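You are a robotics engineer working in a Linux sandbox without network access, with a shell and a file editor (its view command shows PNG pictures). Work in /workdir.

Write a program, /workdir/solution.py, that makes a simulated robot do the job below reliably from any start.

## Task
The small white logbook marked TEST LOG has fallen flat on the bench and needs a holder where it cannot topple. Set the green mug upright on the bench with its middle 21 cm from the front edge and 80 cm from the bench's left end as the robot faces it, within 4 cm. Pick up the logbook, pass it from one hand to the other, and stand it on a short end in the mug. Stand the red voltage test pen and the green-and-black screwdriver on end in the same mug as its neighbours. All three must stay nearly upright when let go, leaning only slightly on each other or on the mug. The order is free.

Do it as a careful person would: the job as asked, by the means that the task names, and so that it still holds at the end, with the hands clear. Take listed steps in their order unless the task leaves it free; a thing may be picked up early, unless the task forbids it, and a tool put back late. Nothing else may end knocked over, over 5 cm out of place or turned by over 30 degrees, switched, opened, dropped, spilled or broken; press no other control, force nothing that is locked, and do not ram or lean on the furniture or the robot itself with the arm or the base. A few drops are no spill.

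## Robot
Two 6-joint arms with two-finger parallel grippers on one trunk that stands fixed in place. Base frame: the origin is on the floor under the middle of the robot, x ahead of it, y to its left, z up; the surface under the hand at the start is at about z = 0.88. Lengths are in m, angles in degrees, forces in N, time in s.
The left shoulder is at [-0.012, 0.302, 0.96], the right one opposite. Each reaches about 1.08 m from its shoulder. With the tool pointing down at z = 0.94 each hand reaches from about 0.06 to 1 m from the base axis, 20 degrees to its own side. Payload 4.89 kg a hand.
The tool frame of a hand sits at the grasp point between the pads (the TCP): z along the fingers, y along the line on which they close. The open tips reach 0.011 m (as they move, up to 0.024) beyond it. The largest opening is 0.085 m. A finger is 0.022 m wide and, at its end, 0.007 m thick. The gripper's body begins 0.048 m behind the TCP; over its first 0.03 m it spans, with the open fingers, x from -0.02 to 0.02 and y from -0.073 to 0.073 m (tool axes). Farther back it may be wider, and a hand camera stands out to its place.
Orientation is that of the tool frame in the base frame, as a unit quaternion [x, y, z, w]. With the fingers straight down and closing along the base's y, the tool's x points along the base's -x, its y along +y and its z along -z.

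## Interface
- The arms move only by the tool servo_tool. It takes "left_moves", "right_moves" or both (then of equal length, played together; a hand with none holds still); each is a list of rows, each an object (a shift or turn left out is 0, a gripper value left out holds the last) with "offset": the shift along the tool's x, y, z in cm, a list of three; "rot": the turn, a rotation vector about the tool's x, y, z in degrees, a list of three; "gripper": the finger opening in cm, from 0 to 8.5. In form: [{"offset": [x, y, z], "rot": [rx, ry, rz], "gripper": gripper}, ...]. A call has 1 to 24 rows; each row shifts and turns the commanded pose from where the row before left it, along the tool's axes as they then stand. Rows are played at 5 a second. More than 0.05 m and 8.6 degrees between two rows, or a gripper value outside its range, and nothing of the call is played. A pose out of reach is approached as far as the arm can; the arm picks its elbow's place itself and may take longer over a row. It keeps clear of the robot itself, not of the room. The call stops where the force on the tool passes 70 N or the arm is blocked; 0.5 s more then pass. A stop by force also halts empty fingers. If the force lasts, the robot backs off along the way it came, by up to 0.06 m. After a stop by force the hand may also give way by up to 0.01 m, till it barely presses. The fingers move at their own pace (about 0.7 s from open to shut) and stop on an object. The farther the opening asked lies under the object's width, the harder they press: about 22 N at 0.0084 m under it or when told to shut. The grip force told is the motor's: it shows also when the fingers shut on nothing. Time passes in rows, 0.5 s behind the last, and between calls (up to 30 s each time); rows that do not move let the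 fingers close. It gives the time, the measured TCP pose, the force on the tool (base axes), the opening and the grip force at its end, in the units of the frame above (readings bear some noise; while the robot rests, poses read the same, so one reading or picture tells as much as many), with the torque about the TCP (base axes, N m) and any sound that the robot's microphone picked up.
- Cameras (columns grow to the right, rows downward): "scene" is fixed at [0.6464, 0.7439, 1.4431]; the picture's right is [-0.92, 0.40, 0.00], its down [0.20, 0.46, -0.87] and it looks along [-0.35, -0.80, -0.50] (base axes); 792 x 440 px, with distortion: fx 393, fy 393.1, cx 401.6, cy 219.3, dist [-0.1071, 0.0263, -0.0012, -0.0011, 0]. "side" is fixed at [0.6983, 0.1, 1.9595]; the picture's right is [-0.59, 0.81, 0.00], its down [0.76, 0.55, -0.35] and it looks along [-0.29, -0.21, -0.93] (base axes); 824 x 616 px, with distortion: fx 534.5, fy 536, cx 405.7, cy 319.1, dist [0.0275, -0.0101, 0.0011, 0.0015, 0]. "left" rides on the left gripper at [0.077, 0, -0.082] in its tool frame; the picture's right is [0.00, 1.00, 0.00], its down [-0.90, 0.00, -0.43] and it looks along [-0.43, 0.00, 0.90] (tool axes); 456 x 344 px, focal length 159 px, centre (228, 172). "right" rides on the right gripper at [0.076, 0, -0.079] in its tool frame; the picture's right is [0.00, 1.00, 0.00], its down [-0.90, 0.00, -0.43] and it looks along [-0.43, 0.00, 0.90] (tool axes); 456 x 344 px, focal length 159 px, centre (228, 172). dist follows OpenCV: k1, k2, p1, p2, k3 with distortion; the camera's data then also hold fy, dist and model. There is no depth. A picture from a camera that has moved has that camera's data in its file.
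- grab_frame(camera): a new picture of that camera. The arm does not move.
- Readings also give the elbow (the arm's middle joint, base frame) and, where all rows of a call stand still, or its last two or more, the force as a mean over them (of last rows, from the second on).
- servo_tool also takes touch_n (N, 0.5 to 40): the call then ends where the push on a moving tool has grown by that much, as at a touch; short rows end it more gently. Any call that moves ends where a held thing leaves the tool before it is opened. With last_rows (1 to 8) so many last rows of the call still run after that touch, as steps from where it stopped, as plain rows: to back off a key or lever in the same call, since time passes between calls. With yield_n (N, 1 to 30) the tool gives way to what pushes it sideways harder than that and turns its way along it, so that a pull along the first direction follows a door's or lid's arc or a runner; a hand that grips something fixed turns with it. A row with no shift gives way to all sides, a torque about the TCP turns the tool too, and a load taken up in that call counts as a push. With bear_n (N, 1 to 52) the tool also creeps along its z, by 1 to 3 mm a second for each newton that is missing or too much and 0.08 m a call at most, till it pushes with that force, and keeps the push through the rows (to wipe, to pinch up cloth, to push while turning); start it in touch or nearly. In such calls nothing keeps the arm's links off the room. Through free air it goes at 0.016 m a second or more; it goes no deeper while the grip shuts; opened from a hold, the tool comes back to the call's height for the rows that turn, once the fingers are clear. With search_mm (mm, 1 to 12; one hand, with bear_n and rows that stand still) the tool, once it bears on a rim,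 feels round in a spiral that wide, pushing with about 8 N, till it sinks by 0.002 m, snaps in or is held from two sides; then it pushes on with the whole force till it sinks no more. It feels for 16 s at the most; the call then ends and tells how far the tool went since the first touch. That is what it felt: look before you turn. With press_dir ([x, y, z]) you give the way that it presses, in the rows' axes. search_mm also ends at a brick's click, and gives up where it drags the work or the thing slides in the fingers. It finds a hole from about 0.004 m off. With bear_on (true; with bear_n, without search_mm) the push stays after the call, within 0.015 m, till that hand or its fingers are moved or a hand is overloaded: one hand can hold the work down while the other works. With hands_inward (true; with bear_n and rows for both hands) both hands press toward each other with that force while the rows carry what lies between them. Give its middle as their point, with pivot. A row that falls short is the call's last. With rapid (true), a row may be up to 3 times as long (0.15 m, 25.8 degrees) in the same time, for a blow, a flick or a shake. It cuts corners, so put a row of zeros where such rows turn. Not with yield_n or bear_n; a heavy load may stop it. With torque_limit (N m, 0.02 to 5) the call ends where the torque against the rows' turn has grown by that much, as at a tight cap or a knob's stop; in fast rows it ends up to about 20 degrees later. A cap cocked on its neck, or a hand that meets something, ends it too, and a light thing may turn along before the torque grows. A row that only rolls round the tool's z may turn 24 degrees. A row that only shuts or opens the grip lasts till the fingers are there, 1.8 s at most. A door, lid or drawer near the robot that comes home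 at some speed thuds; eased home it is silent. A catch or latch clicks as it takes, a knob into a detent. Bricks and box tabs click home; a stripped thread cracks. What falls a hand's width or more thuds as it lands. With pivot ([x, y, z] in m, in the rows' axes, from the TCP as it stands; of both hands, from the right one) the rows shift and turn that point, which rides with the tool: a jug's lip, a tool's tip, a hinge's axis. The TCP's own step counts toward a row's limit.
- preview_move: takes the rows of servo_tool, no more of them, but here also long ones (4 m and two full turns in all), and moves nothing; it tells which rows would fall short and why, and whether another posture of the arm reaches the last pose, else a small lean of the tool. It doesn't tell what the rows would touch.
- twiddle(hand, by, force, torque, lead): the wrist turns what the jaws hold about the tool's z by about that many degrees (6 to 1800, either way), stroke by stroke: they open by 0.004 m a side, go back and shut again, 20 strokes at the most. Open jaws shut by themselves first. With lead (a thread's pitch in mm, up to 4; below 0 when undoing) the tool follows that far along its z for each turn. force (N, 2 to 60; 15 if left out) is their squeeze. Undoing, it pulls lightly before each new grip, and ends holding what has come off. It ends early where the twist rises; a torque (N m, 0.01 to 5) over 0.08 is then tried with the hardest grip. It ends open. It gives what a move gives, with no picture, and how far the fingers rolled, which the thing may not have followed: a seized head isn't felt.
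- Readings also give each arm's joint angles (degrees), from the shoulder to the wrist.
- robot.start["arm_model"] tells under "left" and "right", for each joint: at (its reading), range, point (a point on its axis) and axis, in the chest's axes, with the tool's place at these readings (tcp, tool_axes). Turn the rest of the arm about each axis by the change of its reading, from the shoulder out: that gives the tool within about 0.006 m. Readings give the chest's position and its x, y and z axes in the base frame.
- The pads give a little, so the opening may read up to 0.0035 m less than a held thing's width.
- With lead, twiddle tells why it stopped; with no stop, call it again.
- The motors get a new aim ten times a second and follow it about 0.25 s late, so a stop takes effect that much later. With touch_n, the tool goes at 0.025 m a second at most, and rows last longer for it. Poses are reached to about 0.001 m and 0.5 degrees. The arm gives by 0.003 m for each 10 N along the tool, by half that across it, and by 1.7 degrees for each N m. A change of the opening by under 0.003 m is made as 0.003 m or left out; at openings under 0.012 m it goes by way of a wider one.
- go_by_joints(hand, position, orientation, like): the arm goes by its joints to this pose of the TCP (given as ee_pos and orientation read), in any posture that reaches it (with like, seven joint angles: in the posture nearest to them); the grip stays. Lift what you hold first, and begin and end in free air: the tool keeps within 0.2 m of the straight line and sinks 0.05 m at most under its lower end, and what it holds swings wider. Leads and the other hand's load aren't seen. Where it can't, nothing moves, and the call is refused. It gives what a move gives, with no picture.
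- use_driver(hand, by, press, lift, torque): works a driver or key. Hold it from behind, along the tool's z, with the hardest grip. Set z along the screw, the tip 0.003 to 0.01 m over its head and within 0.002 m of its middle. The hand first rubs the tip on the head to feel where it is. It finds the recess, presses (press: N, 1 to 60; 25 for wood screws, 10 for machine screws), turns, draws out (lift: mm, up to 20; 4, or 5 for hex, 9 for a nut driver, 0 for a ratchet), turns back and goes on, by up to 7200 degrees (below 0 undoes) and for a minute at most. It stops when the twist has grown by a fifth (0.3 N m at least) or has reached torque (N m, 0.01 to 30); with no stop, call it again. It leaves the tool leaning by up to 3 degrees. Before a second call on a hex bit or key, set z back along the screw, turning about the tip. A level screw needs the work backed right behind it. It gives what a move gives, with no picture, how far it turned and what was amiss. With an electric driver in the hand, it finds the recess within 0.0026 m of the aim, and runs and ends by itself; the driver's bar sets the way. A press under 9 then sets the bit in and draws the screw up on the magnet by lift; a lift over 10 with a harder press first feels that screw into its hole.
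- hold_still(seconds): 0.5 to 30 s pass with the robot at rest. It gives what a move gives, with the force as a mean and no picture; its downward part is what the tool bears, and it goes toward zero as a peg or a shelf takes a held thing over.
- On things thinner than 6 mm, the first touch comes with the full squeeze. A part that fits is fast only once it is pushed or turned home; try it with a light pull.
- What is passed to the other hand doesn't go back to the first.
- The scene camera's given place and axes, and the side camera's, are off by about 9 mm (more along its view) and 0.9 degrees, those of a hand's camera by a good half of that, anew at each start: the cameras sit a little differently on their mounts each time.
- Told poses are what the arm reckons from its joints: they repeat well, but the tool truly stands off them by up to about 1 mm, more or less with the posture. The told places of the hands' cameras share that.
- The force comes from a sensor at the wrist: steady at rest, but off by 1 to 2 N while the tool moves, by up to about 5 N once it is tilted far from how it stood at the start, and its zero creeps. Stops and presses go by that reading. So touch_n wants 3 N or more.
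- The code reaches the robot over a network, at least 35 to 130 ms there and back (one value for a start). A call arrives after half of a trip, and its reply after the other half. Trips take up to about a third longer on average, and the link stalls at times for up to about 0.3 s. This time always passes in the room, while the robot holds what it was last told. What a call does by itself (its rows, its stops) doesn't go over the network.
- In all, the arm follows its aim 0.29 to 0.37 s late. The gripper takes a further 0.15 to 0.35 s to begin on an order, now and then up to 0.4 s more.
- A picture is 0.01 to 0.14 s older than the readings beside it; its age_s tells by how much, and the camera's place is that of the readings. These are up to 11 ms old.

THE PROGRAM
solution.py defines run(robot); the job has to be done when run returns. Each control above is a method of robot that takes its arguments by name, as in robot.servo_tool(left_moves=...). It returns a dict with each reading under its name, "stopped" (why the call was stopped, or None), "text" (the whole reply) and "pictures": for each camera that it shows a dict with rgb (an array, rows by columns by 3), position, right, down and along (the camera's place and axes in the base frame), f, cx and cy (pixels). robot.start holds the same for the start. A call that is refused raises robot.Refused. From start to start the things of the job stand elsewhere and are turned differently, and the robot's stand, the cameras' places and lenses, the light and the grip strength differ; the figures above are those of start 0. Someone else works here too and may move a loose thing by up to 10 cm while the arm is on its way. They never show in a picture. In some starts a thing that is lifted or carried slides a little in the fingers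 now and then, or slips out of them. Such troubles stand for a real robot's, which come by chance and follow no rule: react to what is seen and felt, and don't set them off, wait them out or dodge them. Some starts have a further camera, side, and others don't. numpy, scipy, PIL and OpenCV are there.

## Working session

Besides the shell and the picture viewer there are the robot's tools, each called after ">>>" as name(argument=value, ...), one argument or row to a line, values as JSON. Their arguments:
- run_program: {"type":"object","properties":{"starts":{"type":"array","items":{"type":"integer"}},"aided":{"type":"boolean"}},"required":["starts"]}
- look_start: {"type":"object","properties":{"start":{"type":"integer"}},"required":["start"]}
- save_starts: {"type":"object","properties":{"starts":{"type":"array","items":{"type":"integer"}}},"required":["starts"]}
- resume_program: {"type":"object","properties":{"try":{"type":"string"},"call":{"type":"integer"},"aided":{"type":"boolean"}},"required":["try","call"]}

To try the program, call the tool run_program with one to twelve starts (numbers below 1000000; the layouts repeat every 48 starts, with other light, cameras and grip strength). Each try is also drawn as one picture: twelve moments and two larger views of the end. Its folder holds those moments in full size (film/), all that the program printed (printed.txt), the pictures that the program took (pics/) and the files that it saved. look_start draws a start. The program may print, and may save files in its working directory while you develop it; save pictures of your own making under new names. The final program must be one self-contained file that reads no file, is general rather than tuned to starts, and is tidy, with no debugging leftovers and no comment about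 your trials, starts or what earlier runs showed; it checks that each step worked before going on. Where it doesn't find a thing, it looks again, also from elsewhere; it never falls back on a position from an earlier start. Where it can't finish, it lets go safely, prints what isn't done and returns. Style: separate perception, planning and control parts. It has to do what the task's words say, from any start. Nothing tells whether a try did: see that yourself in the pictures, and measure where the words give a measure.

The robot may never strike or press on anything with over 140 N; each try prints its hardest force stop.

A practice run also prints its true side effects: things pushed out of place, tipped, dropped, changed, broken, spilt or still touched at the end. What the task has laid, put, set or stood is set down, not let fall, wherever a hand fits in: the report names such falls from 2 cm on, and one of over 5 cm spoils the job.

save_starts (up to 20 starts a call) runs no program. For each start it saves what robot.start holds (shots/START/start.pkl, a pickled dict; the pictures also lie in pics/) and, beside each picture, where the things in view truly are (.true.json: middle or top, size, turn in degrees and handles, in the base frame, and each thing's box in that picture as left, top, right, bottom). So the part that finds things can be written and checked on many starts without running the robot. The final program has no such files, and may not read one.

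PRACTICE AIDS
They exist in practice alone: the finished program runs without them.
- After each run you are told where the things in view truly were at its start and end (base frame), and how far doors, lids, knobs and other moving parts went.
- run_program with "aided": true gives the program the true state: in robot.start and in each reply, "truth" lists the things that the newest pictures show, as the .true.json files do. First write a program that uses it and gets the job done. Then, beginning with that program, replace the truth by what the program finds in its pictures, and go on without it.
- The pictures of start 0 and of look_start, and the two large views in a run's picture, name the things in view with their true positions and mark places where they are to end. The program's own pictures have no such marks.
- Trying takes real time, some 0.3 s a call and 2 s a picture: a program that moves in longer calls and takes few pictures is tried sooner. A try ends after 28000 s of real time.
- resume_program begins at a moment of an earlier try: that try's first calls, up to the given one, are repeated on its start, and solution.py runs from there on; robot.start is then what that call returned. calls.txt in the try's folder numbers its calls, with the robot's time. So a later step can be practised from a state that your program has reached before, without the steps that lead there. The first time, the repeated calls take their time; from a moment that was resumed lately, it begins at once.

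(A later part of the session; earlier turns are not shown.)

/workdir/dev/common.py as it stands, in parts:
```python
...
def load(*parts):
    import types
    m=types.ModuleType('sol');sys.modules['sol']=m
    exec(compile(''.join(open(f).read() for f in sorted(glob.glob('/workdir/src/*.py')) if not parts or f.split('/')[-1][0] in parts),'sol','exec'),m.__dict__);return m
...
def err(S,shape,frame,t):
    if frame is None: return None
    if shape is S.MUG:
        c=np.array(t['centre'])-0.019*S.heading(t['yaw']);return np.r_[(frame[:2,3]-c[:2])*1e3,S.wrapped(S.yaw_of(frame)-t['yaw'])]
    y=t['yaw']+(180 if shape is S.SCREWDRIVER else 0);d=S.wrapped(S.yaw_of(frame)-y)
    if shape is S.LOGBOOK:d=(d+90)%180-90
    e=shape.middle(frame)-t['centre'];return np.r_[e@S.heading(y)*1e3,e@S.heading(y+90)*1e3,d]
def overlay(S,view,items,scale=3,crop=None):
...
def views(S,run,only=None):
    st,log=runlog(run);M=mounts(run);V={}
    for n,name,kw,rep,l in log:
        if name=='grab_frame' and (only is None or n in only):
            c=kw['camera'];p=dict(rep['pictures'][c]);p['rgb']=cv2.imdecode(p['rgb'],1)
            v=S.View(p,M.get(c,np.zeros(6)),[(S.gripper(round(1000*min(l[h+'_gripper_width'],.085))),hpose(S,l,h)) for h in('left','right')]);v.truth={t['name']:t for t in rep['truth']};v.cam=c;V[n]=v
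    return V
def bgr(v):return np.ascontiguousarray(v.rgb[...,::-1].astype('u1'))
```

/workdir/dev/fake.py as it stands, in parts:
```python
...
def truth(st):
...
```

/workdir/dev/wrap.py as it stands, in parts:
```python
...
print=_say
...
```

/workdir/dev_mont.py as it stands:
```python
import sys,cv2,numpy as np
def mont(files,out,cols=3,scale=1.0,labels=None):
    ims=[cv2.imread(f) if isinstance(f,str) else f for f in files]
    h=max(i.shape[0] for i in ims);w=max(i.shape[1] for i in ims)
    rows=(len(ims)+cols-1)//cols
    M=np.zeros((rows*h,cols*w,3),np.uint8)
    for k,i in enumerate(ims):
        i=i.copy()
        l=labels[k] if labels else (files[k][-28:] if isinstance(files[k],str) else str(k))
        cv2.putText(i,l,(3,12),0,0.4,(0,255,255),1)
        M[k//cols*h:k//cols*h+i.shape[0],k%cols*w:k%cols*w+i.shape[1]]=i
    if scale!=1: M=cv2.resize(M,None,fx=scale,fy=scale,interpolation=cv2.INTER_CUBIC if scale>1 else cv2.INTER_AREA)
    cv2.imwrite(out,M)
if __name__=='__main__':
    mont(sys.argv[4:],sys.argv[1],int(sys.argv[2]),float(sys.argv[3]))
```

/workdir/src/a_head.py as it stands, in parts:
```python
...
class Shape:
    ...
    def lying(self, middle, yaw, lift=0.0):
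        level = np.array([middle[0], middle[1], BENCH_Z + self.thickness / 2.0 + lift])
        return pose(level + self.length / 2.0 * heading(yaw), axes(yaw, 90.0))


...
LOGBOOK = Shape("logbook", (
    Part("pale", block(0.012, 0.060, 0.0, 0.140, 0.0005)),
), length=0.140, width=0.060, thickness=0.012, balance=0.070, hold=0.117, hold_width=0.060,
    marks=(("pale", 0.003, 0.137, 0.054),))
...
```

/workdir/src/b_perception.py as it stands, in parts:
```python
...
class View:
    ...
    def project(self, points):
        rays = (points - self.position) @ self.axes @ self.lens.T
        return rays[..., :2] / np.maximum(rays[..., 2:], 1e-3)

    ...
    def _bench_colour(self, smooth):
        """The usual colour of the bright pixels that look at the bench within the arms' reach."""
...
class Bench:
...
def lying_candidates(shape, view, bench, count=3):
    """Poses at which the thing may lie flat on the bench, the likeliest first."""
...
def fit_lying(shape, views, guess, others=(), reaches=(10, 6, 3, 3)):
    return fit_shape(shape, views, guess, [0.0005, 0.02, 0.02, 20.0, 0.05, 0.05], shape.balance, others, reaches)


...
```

```bash
cd /workdir && cat src/e_job.py
```

```text
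# =============================================================================
# The job
# =============================================================================

MUG_DEPTH = MUG_HEIGHT - MUG_FLOOR
TRIES = 5

SWEEP_STATIONS = (((0.04, 0.62, 0.38), 0.0, 14.0), ((-0.06, 0.36, 0.40), 0.0, 8.0), ((-0.02, 0.12, 0.35), 0.0, 10.0))
CALIBRATION_STATIONS = (((-0.04, 0.0), 0.0, 25.0), ((-0.13, 0.0), 0.0, 0.0), ((-0.03, -0.06), 80.0, 25.0),
                        ((-0.03, 0.04), -80.0, 25.0), ((0.0, 0.0), 0.0, 42.0))
SEARCH_STATIONS = tuple([((-0.03, across, 0.35), twist, 14.0) for across in (0.45, 0.12)] for twist in (0.0, 70.0, -70.0))


class Job:
    def __init__(self, robot):
        self.rig = Rig(robot)
        self.hands = self.rig.hands
        self.bench = None
        self.clutter = None
        self.things = {}          # where each thing that no hand holds was last seen
        self.standing = []        # the things in the mug
        self.receiver = None      # the hand that the logbook was passed to

    # ------------------------------------------------------------------------- moving about

    def planner(self, hand, body, ignore=None, clutter_height=np.inf):
        other = hand.other
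        points = [apply(other.pose, other.body())] + ([self.clutter.points(clutter_height)] if self.clutter else [])
        points += [apply(frame, shape.points) for shape, frame in self.things.items() if shape is not ignore]
        middles, radii = other.arm.beads([other.pose])
        return Planner(hand.arm, body, Space(self.bench, np.vstack(points), (middles[0], radii)))

    def travel(self, hand, goal, opening=None):
        path = self.planner(hand, hand.body(opening)).route(hand.pose, goal)
        if path is None:
            raise Setback(f"the {hand.name} arm has no free way")
        hand.follow(path, opening)

    def park(self, hand):
        place = pose([0.42, 0.48 * hand.side, 1.24], axes(180.0))
        if not np.allclose(hand.pose, place, atol=0.02):
            self.travel(hand, place, FULL_OPENING)

    def hands_for(self, shape):
        return [self.receiver] if shape is LOGBOOK and self.receiver else self.hands

    @property
    def goal(self):
        return self.bench.spot(GOAL_FROM_FRONT, GOAL_FROM_LEFT)

    # ------------------------------------------------------------------------- getting to know the bench

    def views_from(self, hand, stations):
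        """Pictures from those stations that the hand can get to.

        A station is the camera's place from the goal (back, to the hand's own side, up), its turn and its pitch.
        """
        self.park(hand.other)
        views = []
        for (back, across, height), twist, pitch in stations:
            tool = camera_at(self.goal + [back, across * hand.side, height], 180.0 + twist * hand.side, pitch)
            path = self.planner(hand, hand.body(FULL_OPENING)).route(hand.pose, tool)
            if path is not None:
                hand.follow(path, FULL_OPENING)
                views.append(hand.look())
        return views

    def find_bench(self):
        hand, views = self.hands[0], []
        self.park(hand.other)
        for ahead, across in ((0.52, 0.58), (0.52, 0.25), (0.46, 0.75), (0.58, 0.45)):
            self.travel(hand, camera_at(np.array([ahead, across, 1.33]), 180.0, 20.0), FULL_OPENING)
            views.append(hand.look())
            self.bench = find_bench(views)
            if self.bench:
                return views
        raise Setback("the bench's edges were not found")

    def calibrate(self, hand):
        """Find how the hand's camera is mounted, by looking at one patch of the bench from several sides."""
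        views = []
        for patch in (0.17, 0.3, 0.05):
            round_views = self.views_from(hand, [((back, patch + across, 0.28), twist, pitch)
                                                 for (back, across), twist, pitch in CALIBRATION_STATIONS])
            views += round_views
            mount = calibrate_mount(round_views, self.goal + [-0.04, patch * hand.side, 0.0])
            if mount is not None:
                hand.mount = mount
                break
        return views

    def survey(self):
        """Find the bench, the things and the clutter, with each hand's camera calibrated on the way."""
        corner_views, high, low = self.find_bench(), [], []
        for hand in self.hands:
            sweep, close = self.views_from(hand, SWEEP_STATIONS), self.calibrate(hand)
            for view in sweep + close + (corner_views if hand is self.hands[0] else []):
                view.set_mount(hand.mount)
            high, low = high + sweep, low + close
        self.bench = find_bench(corner_views + high) or self.bench
        self.note_things(high, (MUG, *LONG_THINGS))
        self.note_things(low, [shape for shape in (MUG, *LONG_THINGS) if shape not in self.things])
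        self.clutter = Clutter(self.bench)
        self.clutter.carve(corner_views + high + low, self.things)

    def note_things(self, views, shapes):
        for shape in shapes:
            frame = find(shape, views, self.bench)
            if frame is not None:
                self.things[shape] = frame

    def search(self, shape):
        """Look for a thing from above, and from other sides if need be."""
        self.things.pop(shape, None)
        for stations, hand in itertools.product(SEARCH_STATIONS, self.hands):
            views = self.views_from(hand, stations)
            self.note_things(views, [shape])
            if shape in self.things:
                self.clutter.carve(views, self.things)
                return
        raise Setback(f"the {shape.name} was not found")

    def look_again(self, shape, views):
        """Bring a thing's pose up to date, and tell how far any part of it is from where it was taken to be."""
        before = self.things.pop(shape)
        frame = find(shape, views, self.bench)
        if frame is None:
            fit = fit_mug(views, before) if shape is MUG else fit_lying(shape, views, before)
            if fit.support < 0.6:
                raise Setback(f"the {shape.name} is no longer where it was")
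            frame = fit.frame
        if shape is LOGBOOK and frame[:3, 2] @ before[:3, 2] < 0.0:
            frame = reversed_end(shape, frame)
        if shape is MUG and np.linalg.norm(frame[:3, 3] - before[:3, 3]) < 0.006:
            frame = mug_pose(frame[:3, 3], yaw_of(before))
        self.things[shape] = frame
        return np.linalg.norm(apply(frame, shape.points) - apply(before, shape.points), axis=1).max()

    # ------------------------------------------------------------------------- taking and putting down

    def best_grasp(self, shape, grasps, hands, clutter_height=np.inf):
        """The hand and grasp with the most room and the least trouble, or None."""
        options = []
        for hand in hands:
            planner = self.planner(hand, hand.shape(grasps[0].opening).points, shape, clutter_height)
            for grasp in grasps:
                room = planner.room(approach(grasp.tool))
                if room > 0.006:
                    across = max(-hand.side * (grasp.tool[1, 3] - self.goal[1]), 0.0)
                    twist = abs(wrapped(yaw_of(grasp.tool) - yaw_of(hand.pose))) / 180.0
                    options.append((grasp.cost + 4.0 * across + 0.3 * twist - 50.0 * min(room, 0.02), hand, grasp))
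        return min(options, key=lambda option: option[0])[1:] if options else None

    def take(self, shape, grasps_for):
        """Grasp a thing on the bench and lift it clear. Returns the hand, or None if no grasp has room."""
        if shape not in self.things:
            self.search(shape)
        for _ in range(TRIES):
            options = shape, grasps_for(shape, self.things[shape]), self.hands_for(shape)
            choice = self.best_grasp(*options)
            if choice is None and grasps_for is not slanted_grasps:
                choice = self.best_grasp(*options, clutter_height=0.05)
            if choice is None:
                return None
            hand, grasp = choice
            self.things[shape] = grasp.frame
            self.park(hand.other)
            self.travel(hand, shifted(grasp.tool, HOVER * UP), grasp.opening)
            if self.look_again(shape, [hand.look()]) > 0.012:
                continue
            tool = self.things[shape] @ grasp.hold
            hand.move(shifted(tool, HOVER * UP))
            blocked = hand.feel(tool) and hand.pose[2, 3] > tool[2, 3] + 0.004
            if not blocked and self.look_again(shape, [hand.look()]) < 0.008:
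                if hand.close_on(shape, np.linalg.inv(grasp.hold), grasp.width):
                    del self.things[shape]
                    hand.move(shifted(hand.pose, (0.02 if shape is MUG else 0.05) * UP))
                    return hand
                hand.open(grasp.opening)
            hand.move(shifted(hand.pose, HOVER * UP))
        raise Setback(f"the {shape.name} could not be grasped")

    def put_down(self, hand, frame):
        """Carry the load to a pose on the bench, lower it till it rests and let go."""
        shape, tool = hand.load, hand.tool_for(frame)
        self.travel(hand, shifted(tool, 0.02 * UP))
        hand.feel(shifted(tool, -0.006 * UP), touch=5.0, step=0.002)
        self.things[shape] = frame
        hand.open(hand.opening + 0.024)
        hand.move(shifted(hand.pose, HOVER * UP))

    def lay_aside(self, hand):
        """Lay the held thing flat on a free spot from which it can be taken to be stood up."""
        shape = hand.load
        planner = self.planner(hand, hand.body())
        spots = [self.bench.spot(depth, GOAL_FROM_LEFT - across * hand.side)
                 for across in (0.2, 0.27, 0.34, 0.42, -0.2) for depth in (0.17, 0.23, 0.12)]
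        for spot, yaw in itertools.product(spots, (180.0, 130.0, 230.0, 90.0, 270.0)):
            frame = shape.lying(spot, self.bench.yaw + yaw)
            if (planner.room(approach(hand.tool_for(frame))) > 0.025
                    and self.best_grasp(shape, slanted_grasps(shape, frame), [hand])):
                return self.put_down(hand, frame)
        raise Setback(f"there is no free spot for the {shape.name}")

    def move_aside(self, shape):
        hand = self.take(shape, level_grasps)
        if hand is None:
            raise Setback(f"the {shape.name} cannot be reached")
        self.lay_aside(hand)

    # ------------------------------------------------------------------------- the mug

    def mug_offset(self):
        return np.linalg.norm(self.things[MUG][:2, 3] - self.goal[:2])

    def place_mug(self):
        for shape in LONG_THINGS:
            if shape in self.things and cdist(apply(self.things[shape], shape.points), [self.goal]).min() < 0.06:
                self.move_aside(shape)
        hand = self.take(MUG, rim_grasps)
        if hand is None:
            raise Setback("the mug cannot be reached")
        self.set_mug_down(hand)
        self.look_again(MUG, self.views_from(hand, [((-0.03, 0.14, 0.27), 0.0, 15.0)]))
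        if self.mug_offset() > 0.02:
            raise Setback("the mug is not at its place")

    def set_mug_down(self, hand):
        planner = self.planner(hand, hand.body())
        frames = [mug_pose(self.goal, yaw_of(hand.load_pose) + change) for change in (0, 25, -25, 60, -60, 110, -110, 180)]
        self.put_down(hand, max(frames, key=lambda frame: min(planner.room(approach(hand.tool_for(frame))), 0.02)))

    def watch_mug(self, hand):
        """Bring a hand's camera beside the mug's mouth."""
        yaw = self.bench.yaw + 90.0 * hand.side
        place = self.things[MUG][:3, 3] + 0.14 * heading(yaw) - 0.025 * heading(self.bench.yaw) + 0.18 * UP
        self.travel(hand, pose(place, axes(yaw, -45.0)), FULL_OPENING)

    def measure_mug(self, views, others):
        fit = fit_mug(views, self.things[MUG], others)
        if fit.support < 0.4:
            del self.things[MUG]
            raise Setback("the mug is no longer where it was")
        self.things[MUG] = fit.frame

    # ------------------------------------------------------------------------- standing things in it

    def contents(self):
        return [(shape, self.things[shape]) for shape in self.standing]

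    def measure_grip(self, hand, views):
        fit = fit_held(hand.load, views, hand.load_pose, self.things.items())
        if fit.support < 0.35:
            raise Setback(f"the {hand.load.name} is not seen in the hand as it should be")
        hand.grip = np.linalg.inv(hand.pose) @ fit.frame

    def hand_over(self, giver):
        """Pass the logbook, level and low over the bench, with the two hands slanted away from each other."""
        taker = giver.other
        hold = side_hold(LOGBOOK, LOGBOOK.hold, LOGBOOK.width, 45.0, sink=0.006)
        self.park(taker)
        giving, taking = self.planner(giver, giver.body()), self.planner(taker, taker.shape(FULL_OPENING).points)
        for lift, across, depth in itertools.product((0.05, 0.12, 0.2), (0.2, 0.26, 0.32, 0.0), (0.17, 0.22, 0.12)):
            spot = self.bench.spot(depth, GOAL_FROM_LEFT - across * giver.side)
            frame = LOGBOOK.lying(spot, self.bench.yaw - 90.0 * giver.side, lift)
            tool = reversed_end(LOGBOOK, frame) @ hold
            self.things[LOGBOOK] = frame
            if giving.room([giver.tool_for(frame)]) > 0.025 and self.clear_of_things(taker, tool):
                break
        del self.things[LOGBOOK]
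        self.travel(giver, giver.tool_for(frame))
        self.travel(taker, backed_off(tool, 0.08), FULL_OPENING)
        self.measure_grip(giver, [taker.look(), giver.look()])
        tool = reversed_end(LOGBOOK, giver.load_pose) @ hold
        taker.move(backed_off(tool, 0.04))
        if taker.feel(tool) or not taker.close_on(LOGBOOK, np.linalg.inv(hold), LOGBOOK.width):
            taker.open(FULL_OPENING)
            taker.move(backed_off(tool, 0.08))
            raise Setback("the other hand did not get hold of the logbook")
        self.receiver = taker
        giver.open(FULL_OPENING)
        giver.move(backed_off(giver.pose, 0.08))
        return taker

    def clear_of_things(self, hand, tool):
        other = hand.other
        points = [self.clutter.points()] + [apply(frame, shape.points) for shape, frame in self.things.items() if shape is not LOGBOOK]
        space = Space(self.bench, np.vstack(points), (np.zeros((0, 3)), np.zeros(0)))
        return Planner(hand.arm, hand.shape(FULL_OPENING).points, space).room(line(backed_off(tool, 0.08), tool)) > 0.025

    def lower_into_mug(self, hand):
        """Feel the load's way over the rim and down to its seat. False if something is in the way."""
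        seat = SEATS[hand.load]

        def tool(foot, height, at_rim=None):
            return hand.tool_for(standing_pose(self.bench, self.things[MUG], foot, height, at_rim))

        def foot_height():
            return hand.load_pose[2, 3] - BENCH_Z - MUG_FLOOR

        hand.move(tool((-0.06, seat.entry[1]), MUG_DEPTH + 0.014))
        if hand.feel(tool(seat.entry, MUG_DEPTH + 0.012), touch=5.0):
            return False
        stages = ((MUG_DEPTH - 0.015, 0.002), (0.012, 0.005), (-0.02, 0.002))
        touched = any(hand.feel(tool(seat.entry, height), touch=5.0, step=step) for height, step in stages)
        floor = foot_height()
        if not touched or floor > 0.02:
            return False
        hand.feel(tool(seat.entry, floor + 0.005), touch=15.0)
        hand.feel(tool(seat.foot, floor + 0.005, seat.at_rim), touch=6.0, step=0.002)
        hand.feel(shifted(hand.pose, -0.015 * UP), touch=3.0, step=0.0015)
        return True

    def stand_in_mug(self, hand):
        shape, watcher = hand.load, hand.other
        for _ in range(3):
            shown = standing_pose(self.bench, self.things[MUG], (-0.07, SEATS[shape].entry[1]), MUG_DEPTH + 0.025)
            self.travel(hand, hand.tool_for(shown))
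            self.watch_mug(watcher)
            views = [hand.look(), watcher.look()]
            self.measure_grip(hand, views)
            self.measure_mug(views, [(shape, hand.load_pose), *self.contents()])
            if self.lower_into_mug(hand):
                break
            above = shifted(hand.load_pose, (BENCH_Z + MUG_HEIGHT + 0.025 - hand.load_pose[2, 3]) * UP)
            hand.feel(hand.tool_for(above), touch=15.0)
            hand.move(hand.tool_for(shown))
        else:
            raise Setback(f"the {shape.name} does not go into the mug")
        self.things[shape] = hand.load_pose
        self.standing.append(shape)
        hand.open(hand.opening + (0.014 if shape is PEN else 0.024))
        hand.feel(backed_off(hand.pose, 0.035), touch=10.0)
        hand.move(backed_off(hand.pose, 0.045))
        self.inspect([hand.look(), watcher.look()])

    def inspect(self, views):
        self.measure_mug(views, self.contents())
        for shape in self.standing:
            others = [(other, frame) for other, frame in self.things.items() if other is not shape]
            fit = fit_standing(shape, views, self.things[shape], others)
            self.things[shape] = fit.frame

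    def stand(self, shape):
        if MUG not in self.things:
            self.search(MUG)
        hand = self.take(shape, slanted_grasps)
        if hand is None:
            self.move_aside(shape)
            raise Setback(f"the {shape.name} had to be moved first")
        if shape is LOGBOOK and self.receiver is None:
            hand = self.hand_over(hand)
        self.stand_in_mug(hand)

    # ------------------------------------------------------------------------- the whole

    def recover(self):
        for hand in self.hands:
            if hand.load is MUG:
                self.set_mug_down(hand)
            elif hand.load:
                self.park(hand.other)
                self.lay_aside(hand)
        for hand in self.hands:
            self.park(hand)

    def attempt(self, step, *arguments):
        for _ in range(TRIES):
            try:
                return step(*arguments)
            except Setback as setback:
                print(f"Setback: {setback}.")
                self.recover()
        raise Setback("too many setbacks")

    def work(self):
        self.attempt(self.survey)
        self.attempt(self.place_mug)
        for shape in LONG_THINGS:
            self.attempt(self.stand, shape)
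        self.recover()


def run(robot):
    try:
        Job(robot).work()
    except Setback as setback:
        print(f"Not done: {setback}.")
```

```bash
cd /workdir && cat dev/common.py dev/wrap.py dev/fake.py; ls runs runs/007_start0 shots; grep -v "^[0-9]" runs/007_start0/trace.txt
```

```text
import sys,pickle,json,glob,time,importlib.util,warnings
sys.path.insert(0,'/workdir')
import numpy as np,cv2
from dev_mont import mont
np.set_printoptions(precision=2,suppress=True,linewidth=160)
def load(*parts):
    import types
    m=types.ModuleType('sol');sys.modules['sol']=m
    exec(compile(''.join(open(f).read() for f in sorted(glob.glob('/workdir/src/*.py')) if not parts or f.split('/')[-1][0] in parts),'sol','exec'),m.__dict__);return m
TN={'mug':'mug','logbook':'fire test logbook','test pen':'voltage test pen','screwdriver':'cross screwdriver'}
def err(S,shape,frame,t):
    if frame is None: return None
    if shape is S.MUG:
        c=np.array(t['centre'])-0.019*S.heading(t['yaw']);return np.r_[(frame[:2,3]-c[:2])*1e3,S.wrapped(S.yaw_of(frame)-t['yaw'])]
    y=t['yaw']+(180 if shape is S.SCREWDRIVER else 0);d=S.wrapped(S.yaw_of(frame)-y)
    if shape is S.LOGBOOK:d=(d+90)%180-90
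    e=shape.middle(frame)-t['centre'];return np.r_[e@S.heading(y)*1e3,e@S.heading(y+90)*1e3,d]
def overlay(S,view,items,scale=3,crop=None):
    im=cv2.resize(view.rgb[...,::-1].astype('u1'),None,fx=scale,fy=scale,interpolation=cv2.INTER_CUBIC);allp=[]
    for shape,frame in items:
        if frame is None: continue
        bl=[(s,f) for s,f in items if f is not None]
        for part in shape.parts:
            if not part.paint:continue
            pts,n=S.outline_samples(view,part,frame,bl)
            if not len(pts):continue
            px=view.project(S.apply(frame,pts));off,ok=S.find_edges(view,part.paint,px,n,3);allp.append(px)
            for p,nn,o,k in zip(px,n,off,ok):
                q=((p+.5)*scale).astype(int);cv2.circle(im,tuple(q.tolist()),1,(0,255,255) if k and abs(o)<1.2 else (255,0,255),-1)
    if crop and allp:
        c=((np.vstack(allp).min(0)+np.vstack(allp).max(0))/2*scale).astype(int);x=np.clip(c[0]-crop//2,0,im.shape[1]-crop);y=np.clip(c[1]-crop//2,0,im.shape[0]-crop);im=im[y:y+crop,x:x+crop]
    elif crop: im=im[:crop,:crop]
    return im
from scipy.spatial.transform import Rotation as R
def runlog(run):
    """start, list of (n, name, kw, reply, last reading)"""
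    st,log=pickle.load(open(f'/workdir/runs/{run}/log.pkl','rb'));out=[];last=st
    for n,(name,kw,rep) in enumerate(log,1):
        if 'left_ee_pos' in rep:last=rep
        out.append((n,name,kw,rep,last))
    return st,out
def mounts(run):
    import re
    m=[np.array(eval(re.search(r'\[.*\]',l).group()))*[1e-3,1e-3,1e-3,1,1,1] for l in open(f'/workdir/runs/{run}/trace.txt') if 'calibrate_mount [' in l]
    return dict(zip(('left','right'),m[:2]))
def hpose(S,l,h):return S.pose(l[h+'_ee_pos'],R.from_quat(l[h+'_orientation']).as_matrix())
def views(S,run,only=None):
    st,log=runlog(run);M=mounts(run);V={}
    for n,name,kw,rep,l in log:
        if name=='grab_frame' and (only is None or n in only):
            c=kw['camera'];p=dict(rep['pictures'][c]);p['rgb']=cv2.imdecode(p['rgb'],1)
            v=S.View(p,M.get(c,np.zeros(6)),[(S.gripper(round(1000*min(l[h+'_gripper_width'],.085))),hpose(S,l,h)) for h in('left','right')]);v.truth={t['name']:t for t in rep['truth']};v.cam=c;V[n]=v
    return V
def bgr(v):return np.ascontiguousarray(v.rgb[...,::-1].astype('u1'))


# ---- development wrapper
import pickle as _pk, time as _tm, traceback as _tb, sys as _sys
_TN={'mug':'mug','logbook':'fire test logbook','test pen':'voltage test pen','screwdriver':'cross screwdriver'}
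class _Spy:
    def __init__(s,r): s.r=r;s.start=r.start;s.Refused=r.Refused;s.log=[];s.truth={};s.n=0;s.t=0;s.note(r.start)
    def note(s,rep):
        for t in rep.get('truth',[]) or []:
            if t['name'] in _TN.values() or 'pen switch' in t['name']: s.truth[t['name']]=dict(t,n=s.n)
    def __getattr__(s,name):
        def call(**kw):
            rep=getattr(s.r,name)(**kw);s.n+=1;s.note(rep);s.t=rep.get('time',s.t)
            keep={k:v for k,v in rep.items() if k not in('pictures','truth','text')}
            keep['truth']=[t for t in rep.get('truth',[]) or [] if t['name'] in _TN.values() or 'pen switch' in t['name']]
            keep['pictures']={c:dict(p,rgb=cv2.imencode('.png',p['rgb'])[1]) for c,p in (rep.get('pictures') or {}).items()}
            s.log.append((name,kw,keep))
            f=_sys._getframe(1);names=[]
            while f is not None and len(names)<8: names.append(f.f_code.co_name);f=f.f_back
            names=[n for n in names if n not in('servo','_play','follow','<genexpr>','<listcomp>','attempt','work','inner','run','_run','<module>')]
            if name=='servo_tool':
                h='left' if 'left_moves' in kw else 'right'
                _out.append(f"{s.n} t{s.t:.0f} {h[0].upper()} {'<'.join(names[:3])} {np.round(rep[h+'_ee_pos'],3).tolist()} w{rep[h+'_gripper_width']*1e3:.1f} F{np.round(rep[h+'_wrist_force'],1).tolist()} {(rep['stopped'] or '')[:130]}")
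            else: _out.append(f"{s.n} {name} {kw} {'<'.join(names[:3])}")
            return rep
        return call
_out=[]
def _say(*a):
    t=' '.join(str(x) for x in a);_out.append('   '+t);_print(t)
_print=print
print=_say
def _err(spy,shape,frame):
    t=spy.truth.get(_TN[shape.name])
    if t is None or frame is None: return ''
    if shape is MUG: e=frame[:2,3]-(np.array(t['centre'])-0.019*heading(t['yaw']))[:2]
    else: e=shape.middle(frame)-t['centre']
    return f"err {np.round(e*1e3,1).tolist()} true tilt {t.get('tilt')} yaw {t.get('yaw')} age {spy.n-t['n']}"
_run=run
def run(robot):
    spy=_Spy(robot);g=globals();saved={}
    def hook(name,describe):
        f=saved[name]=g[name]
        def inner(*a,**k):
            t0=_tm.process_time();r=f(*a,**k);_out.append(f"     {name} {describe(a,r)} cpu {_tm.process_time()-t0:.1f}");return r
        g[name]=inner
    hook('find',lambda a,r:f"{a[0].name} {None if r is None else _err(spy,a[0],r)}")
    hook('fit_held',lambda a,r:f"{a[0].name} sup {r.support:.2f} lean {lean_of(r.frame):.1f} change {np.round((np.linalg.inv(a[2])@r.frame)[:3,3]*1e3,1).tolist()} {np.round(turn_vector(a[2][:3,:3].T@r.frame[:3,:3]),1).tolist()} {_err(spy,a[0],r.frame)}")
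    hook('fit_standing',lambda a,r:f"{a[0].name} sup {r.support:.2f} lean {lean_of(r.frame):.1f} {_err(spy,a[0],r.frame)}")
    hook('calibrate_mount',lambda a,r:None if r is None else np.round(r*[1e3,1e3,1e3,1,1,1],1).tolist())
    m=Job.measure_mug
    def mm(self,views,others):
        f=fit_mug(views,self.things[MUG],others);_out.append(f"     measure_mug sup {f.support:.2f} {_err(spy,MUG,f.frame)}");return m(self,views,others)
    Job.measure_mug=mm
    try: _run(spy)
    except Exception: _say(_tb.format_exc()[-900:])
    finally:
        g.update(saved);Job.measure_mug=m
        open('trace.txt','w').write('\n'.join(_out)+'\n');_out.clear()
        st={k:v for k,v in robot.start.items() if k!='pictures'}
        _pk.dump((st,spy.log),open('log.pkl','wb'))
        _print('calls',spy.n,'time',spy.t)
"""kinematic stand-in: python3 dev/fake.py first last [jitter seed]"""
from common import *
from scipy.spatial.transform import Rotation as R
import os,types
S=load()
if not os.path.exists('dev/clutter.npy'):
    log=pickle.load(open(f'runs/005_start1/log.pkl','rb'));V={}
    for h,s in(('left',1),('right',-1)):
        V[h]=[S.View(r['pictures'][h],np.zeros(6)) for c,r,l in log if c==h];m=S.calibrate_mount(V[h][3:8],(.54,s*.18))
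        for v in V[h]:v.set_mount(m)
    sv=V['left'][:3]+V['right'][:3];b=S.find_bench(sv);th={s:S.find(s,sv,b) for s in(S.MUG,*S.LONG_THINGS)};C=S.Clutter(b)
    C.carve(V['left'][1:8]+V['right'][1:8],th)
    np.save('dev/clutter.npy',C.points()-b.corner)
CL=np.load('dev/clutter.npy')
def truth(st):
    T={}
    for f in glob.glob(f'shots/{st}/pics/*.true.json'):
        d=json.load(open(f));d=d if isinstance(d,list) else d.get('things',d)
        for t in d:T[t['name']]=t
    b=S.Bench(np.array(T['repair bench top']['top'])+[-.38,.9,0],0.);th={}
    for sh in(S.MUG,*S.LONG_THINGS):
        t=T[TN[sh.name]]
        th[sh]=S.mug_pose(np.array(t['centre'])-0.019*S.heading(t['yaw']),t['yaw']) if sh is S.MUG else sh.lying(t['centre'],t['yaw']+(180 if sh is S.SCREWDRIVER else 0))
    return b,th
class Fake:
    Refused=KeyError
    def __init__(s,st):
        s.start=pickle.load(open(f'shots/{st}/start.pkl','rb'));s.r=dict(s.start);s.rows=0;s.calls=0
    def servo_tool(s,touch_n=None,**kw):
        (k,rows),=kw.items();h=k[:-6];assert len(rows)<=24;s.calls+=1
        hand=[x for x in s.job.hands if x.name==h][0]
        T=hand.pose;r=dict(s.r,stopped=None)
        for row in rows:
            o=np.array(row.get('offset',[0,0,0]))/100;w=row.get('rot',[0,0,0]);assert np.linalg.norm(o)<.05 and np.linalg.norm(w)<8.6
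            T=T@S.pose(o,S.turn(w));s.rows+=1
            if 'gripper' in row:
                g=row['gripper']/100;assert 0<=g<=.085
                if g==0:g=sys._getframe(2).f_locals['width']
                r[h+'_gripper_width']=g
            if touch_n and hand.load and hand.load is not S.MUG and S.lean_of(T@hand.grip)<20 and (T@hand.grip)[2,3]<0.887: r['stopped']='touch';break
        r[h+'_ee_pos']=T[:3,3];r[h+'_orientation']=R.from_matrix(T[:3,:3]).as_quat();s.r=r;return r
def trial(st,seed=None):
    b,th=truth(st);notes=[]
    if seed is not None:
        rng=np.random.default_rng(seed*100+st)
        for sh in th:
            for _ in range(200):
                d=S.heading(rng.uniform(0,360))*rng.uniform(.04,.1);c=sh.point(th[sh],0 if sh is S.MUG else sh.balance)
                f=S.pose(c+d)@S.pose(rotation=S.turn([0,0,rng.uniform(-180,180)]))@S.pose(-c)@th[sh];P=S.apply(f,sh.points)
                O=np.vstack([CL+b.corner]+[S.apply(th[o],o.points) for o in th if o is not sh])
                if S.cKDTree(O).query(P)[0].min()>.02 and .03<b.depth(c+d)<.4: th[sh]=f;break
    F=Fake(st);J=S.Job(F);F.job=J;true=dict(th)
    S.Hand.look=lambda h:types.SimpleNamespace(set_mount=lambda m:0)
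    S.find_bench=lambda v:b;S.calibrate_mount=lambda v,s:np.zeros(6)
    S.find=lambda sh,v,b:true[sh];S.fit_mug=lambda v,g,o=():S.Fit(g,1);S.fit_held=S.fit_standing=lambda s,v,g,o:S.Fit(g,1)
    S.Clutter.carve=lambda *a:0;S.Clutter.points=lambda c,below=9:CL[CL[:,2]<below+.005]+b.corner
    pd=J.put_down
    def put(hand,frame): sh=hand.load;pd(hand,frame);true[sh]=frame
    J.put_down=put
    tk=J.take
    def take(sh,g):
        h=tk(sh,g)
        if h: notes.append(f"{sh.name[:3]}:{h.name[0]}{90-np.degrees(np.arccos(np.clip(h.grip[2,2],-1,1))):.0f}")
        return h
    J.take=take
    S.print=lambda *a:notes.append(' '.join(a));t0=time.time()
    try:J.work()
    except S.Setback as e:notes.append('FAIL '+str(e))
    print(st,'calls',F.calls,'rows',F.rows,f'cpu {time.time()-t0:.1f}',' '.join(notes),flush=True)
if __name__=='__main__':
    for st in range(int(sys.argv[1]),int(sys.argv[2])):trial(st,int(sys.argv[3]) if len(sys.argv)>3 else None)
runs:
003_start0
004_start0
005_start1
005_start5
005_start7
006_start0
006_start1
007_start0
007_start1

runs/007_start0:
calls.txt
film
film.png
log.pkl
pics
printed.txt
solution.py
trace.txt

shots:
0
1
10
11
12
13
14
15
16
17
18
19
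2
20
21
22
23
24
25
26
27
28
29
3
30
31
32
33
34
35
36
37
38
39
4
5
6
7
8
9
     calibrate_mount [-4.2, -0.1, -0.4, 0.3, 0.2, -0.1] cpu 0.5
     calibrate_mount [-0.8, 2.2, -7.9, -0.5, 0.1, 0.4] cpu 0.3
     find mug err [3.9, -0.8] true tilt 0 yaw -38.0 age 0 cpu 0.3
     find logbook err [-0.9, -0.7, -0.4] true tilt 0 yaw 81.0 age 0 cpu 0.8
     find test pen err [-0.7, 0.5, -0.2] true tilt 0 yaw 164.0 age 0 cpu 0.8
     find screwdriver err [0.1, 1.1, -0.3] true tilt 0 yaw 26.0 age 0 cpu 1.9
     find mug err [4.6, -1.0] true tilt 0 yaw -38.0 age 0 cpu 0.1
     find mug err [3.6, -1.7] true tilt 0 yaw -38.0 age 0 cpu 0.1
     find mug err [0.9, -4.4] true tilt 0 yaw -44.0 age 0 cpu 0.1
     find logbook err [0.3, 0.0, -0.2] true tilt 0 yaw 81.0 age 0 cpu 0.1
     find logbook err [0.3, 0.0, 0.2] true tilt 0 yaw 81.0 age 0 cpu 0.1
     fit_held logbook sup 0.72 lean 92.0 change [1.2, -0.1, 1.0] [0.4, 2.0, 0.0] err [-0.1, 0.0, -1.4] true tilt 0 yaw 90.0 age 0 cpu 0.1
     fit_held logbook sup 0.35 lean 5.1 change [-13.9, 0.0, -0.5] [-0.1, -5.4, -0.1] err [6.7, -1.1, 0.2] true tilt 88 yaw 165.0 age 0 cpu 0.3
   Setback: the logbook is not seen in the hand as it should be.
     find logbook None cpu 0.1
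   Setback: the logbook is no longer where it was.
     find logbook None cpu 0.2
     find logbook err [1.4, -0.9, -0.3] true tilt 0 yaw 90.0 age 0 cpu 0.2
     find logbook None cpu 0.1
   Setback: the logbook is no longer where it was.
     find logbook err [-262.6, 432.8, 0.0] true tilt 0 yaw 90.0 age 0 cpu 0.2
     find logbook None cpu 0.1
   Setback: the logbook is no longer where it was.
     find logbook None cpu 0.2
     find logbook err [1.2, -1.2, -0.3] true tilt 0 yaw 90.0 age 0 cpu 0.2
     find logbook err [0.9, 3.0, -0.4] true tilt 0 yaw 90.0 age 0 cpu 0.1
     find logbook None cpu 0.1
   Setback: the logbook is no longer where it was.
   Not done: too many setbacks.
```

```bash
cd /workdir && grep -n "grab_frame" runs/007_start0/trace.txt | awk '{print $1,$4,$5}' | tr '\n' ';' ; cat > dev/t1.py <<'E'
from common import *
S=load()
V=views(S,'007_start0')
ks=[k for k in V if V[k].cam=='right'];print(ks)
ims=[]
for k in ks[8:20]:
    v=V[k];im=bgr(v);cv2.putText(im,str(k),(5,20),0,.7,(0,0,255),2);ims.append(im)
mont(ims,'v/a.png',4)
E
timeout 300 python3 dev/t1.py
```

```text
3:3 'left'} look<find_bench<survey;5:5 'left'} look<views_from<survey;7:7 'left'} look<views_from<survey;9:9 'left'} look<views_from<survey;11:11 'left'} look<views_from<calibrate;13:13 'left'} look<views_from<calibrate;15:15 'left'} look<views_from<calibrate;18:18 'left'} look<views_from<calibrate;20:20 'left'} look<views_from<calibrate;24:23 'right'} look<views_from<survey;26:25 'right'} look<views_from<survey;28:27 'right'} look<views_from<survey;30:29 'right'} look<views_from<calibrate;32:31 'right'} look<views_from<calibrate;34:33 'right'} look<views_from<calibrate;37:36 'right'} look<views_from<calibrate;39:38 'right'} look<views_from<calibrate;46:40 'right'} look<take<place_mug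;50:43 'right'} look<take<place_mug;59:51 'right'} look<views_from<place_mug;63:54 'left'} look<take<stand;67:57 'left'} look<take<stand;73:62 'right'} look<hand_over<stand;74:63 'left'} look<hand_over<stand;84:72 'right'} look<stand_in_mug<stand;85:73 'left'} look<stand_in_mug<stand;96:82 'right'} look<take<stand;101:85 'left'} look<views_from<search;103:87 'left'} look<views_from<search;107:90 'right'} look<views_from<search;109:92 'right'} look<views_from<search;112:94 'right'} look<take<stand;117:97 'left'} look<views_from<search;119:99 'left'} look<views_from<search;123:102 'right'} look<take<stand;128:105 'left'} look<views_from<search;130:107 'left'} look<views_from<search;134:110 'right'} look<views_from<search;136:112 'right'} look<views_from<search;139:114 'right'} look<take<stand;143:117 'right'} look<take<stand;[23, 25, 27, 29, 31, 33, 36, 38, 40, 43, 51, 62, 72, 82, 90, 92, 94, 102, 110, 112, 114, 117]
```

View /workdir/v/a.png

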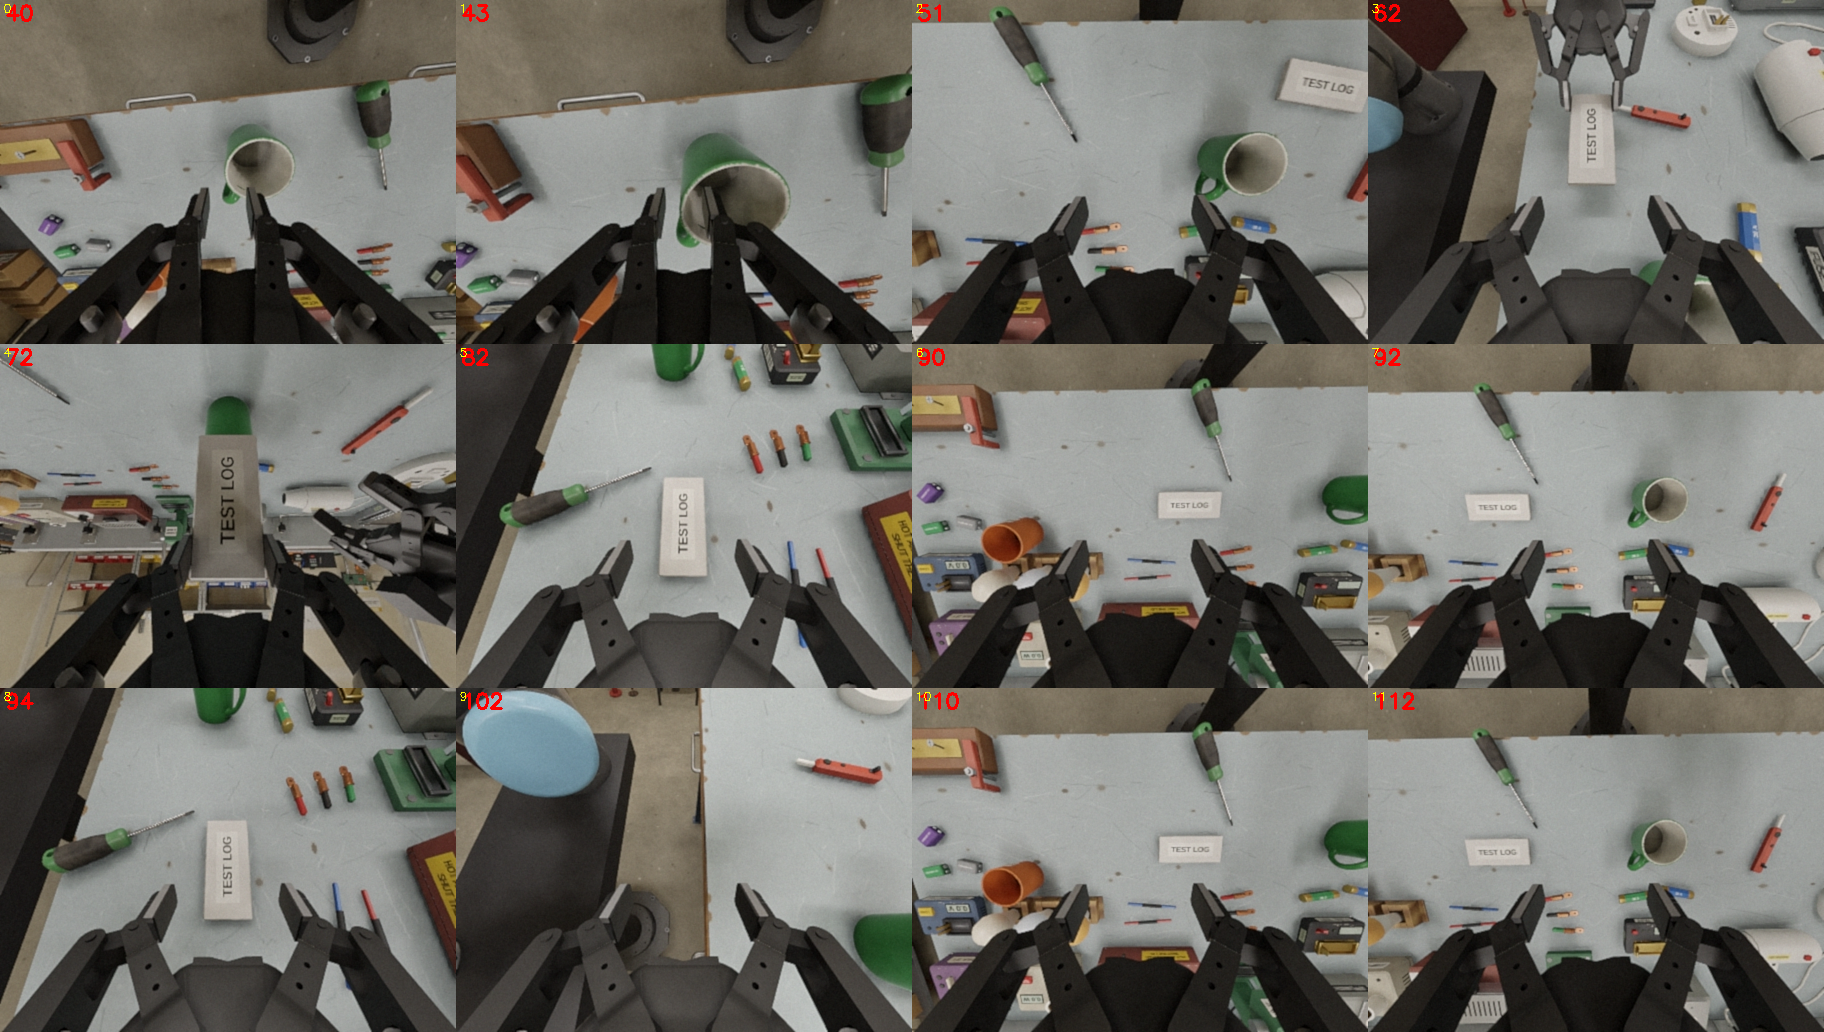

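```bash
cd /workdir && cat > dev/t1.py <<'E'
from common import *
S=load()
V=views(S,'007_start0',only=[82,90,94,72,73,99,97])
b=S.Bench(np.array([.3,.8,.88]),0.)
ims=[]
for k in (82,90):
    v=V[k];t=v.truth['fire test logbook'];f=S.LOGBOOK.lying(t['centre'],t['yaw'])
    ims.append(overlay(S,v,[(S.LOGBOOK,f)],4,600))
    ims.append(cv2.resize(cv2.cvtColor((v.paint['pale']*255).astype('u1'),cv2.COLOR_GRAY2BGR),(600,600)))
    fit=S.fit_lying(S.LOGBOOK,[v],f,reaches=(5,3,3));print(k,fit.support,err(S,S.LOGBOOK,fit.frame,t))
    p=v.project(np.array(t['centre'])+[0,.055,.006]).astype(int);print(v.rgb[p[1]-1:p[1]+2,p[0]-1:p[0]+2].mean((0,1)),v._bench_colour(cv2.GaussianBlur(v.rgb,(0,0),.8)))
    for c in S.lying_candidates(S.LOGBOOK,v,b):print(err(S,S.LOGBOOK,c,t))
for k in (72,73):
    v=V[k];ims.append(cv2.resize(cv2.cvtColor((v.paint['pale']*255).astype('u1'),cv2.COLOR_GRAY2BGR),(600,600)))
mont(ims,'v/a.png',3)
E
timeout 300 python3 dev/t1.py
```

```text
82 0.4915254237288136 [ 3.43  1.77 -0.26]
[205.22 199.11 191.67] [166.55 169.68 166.33]
[-1.44 -3.    0.  ]
[50.56 -3.    0.  ]
[-53.44  -3.     0.  ]
90 0.8333333333333334 [-3.02 -1.1  -0.04]
[191.11 184.78 178.11] [160.76 163.7  161.01]
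[-4.42 -3.    0.  ]
[247.58 257.     0.  ]
[-456.42  265.     -7.5 ]
```

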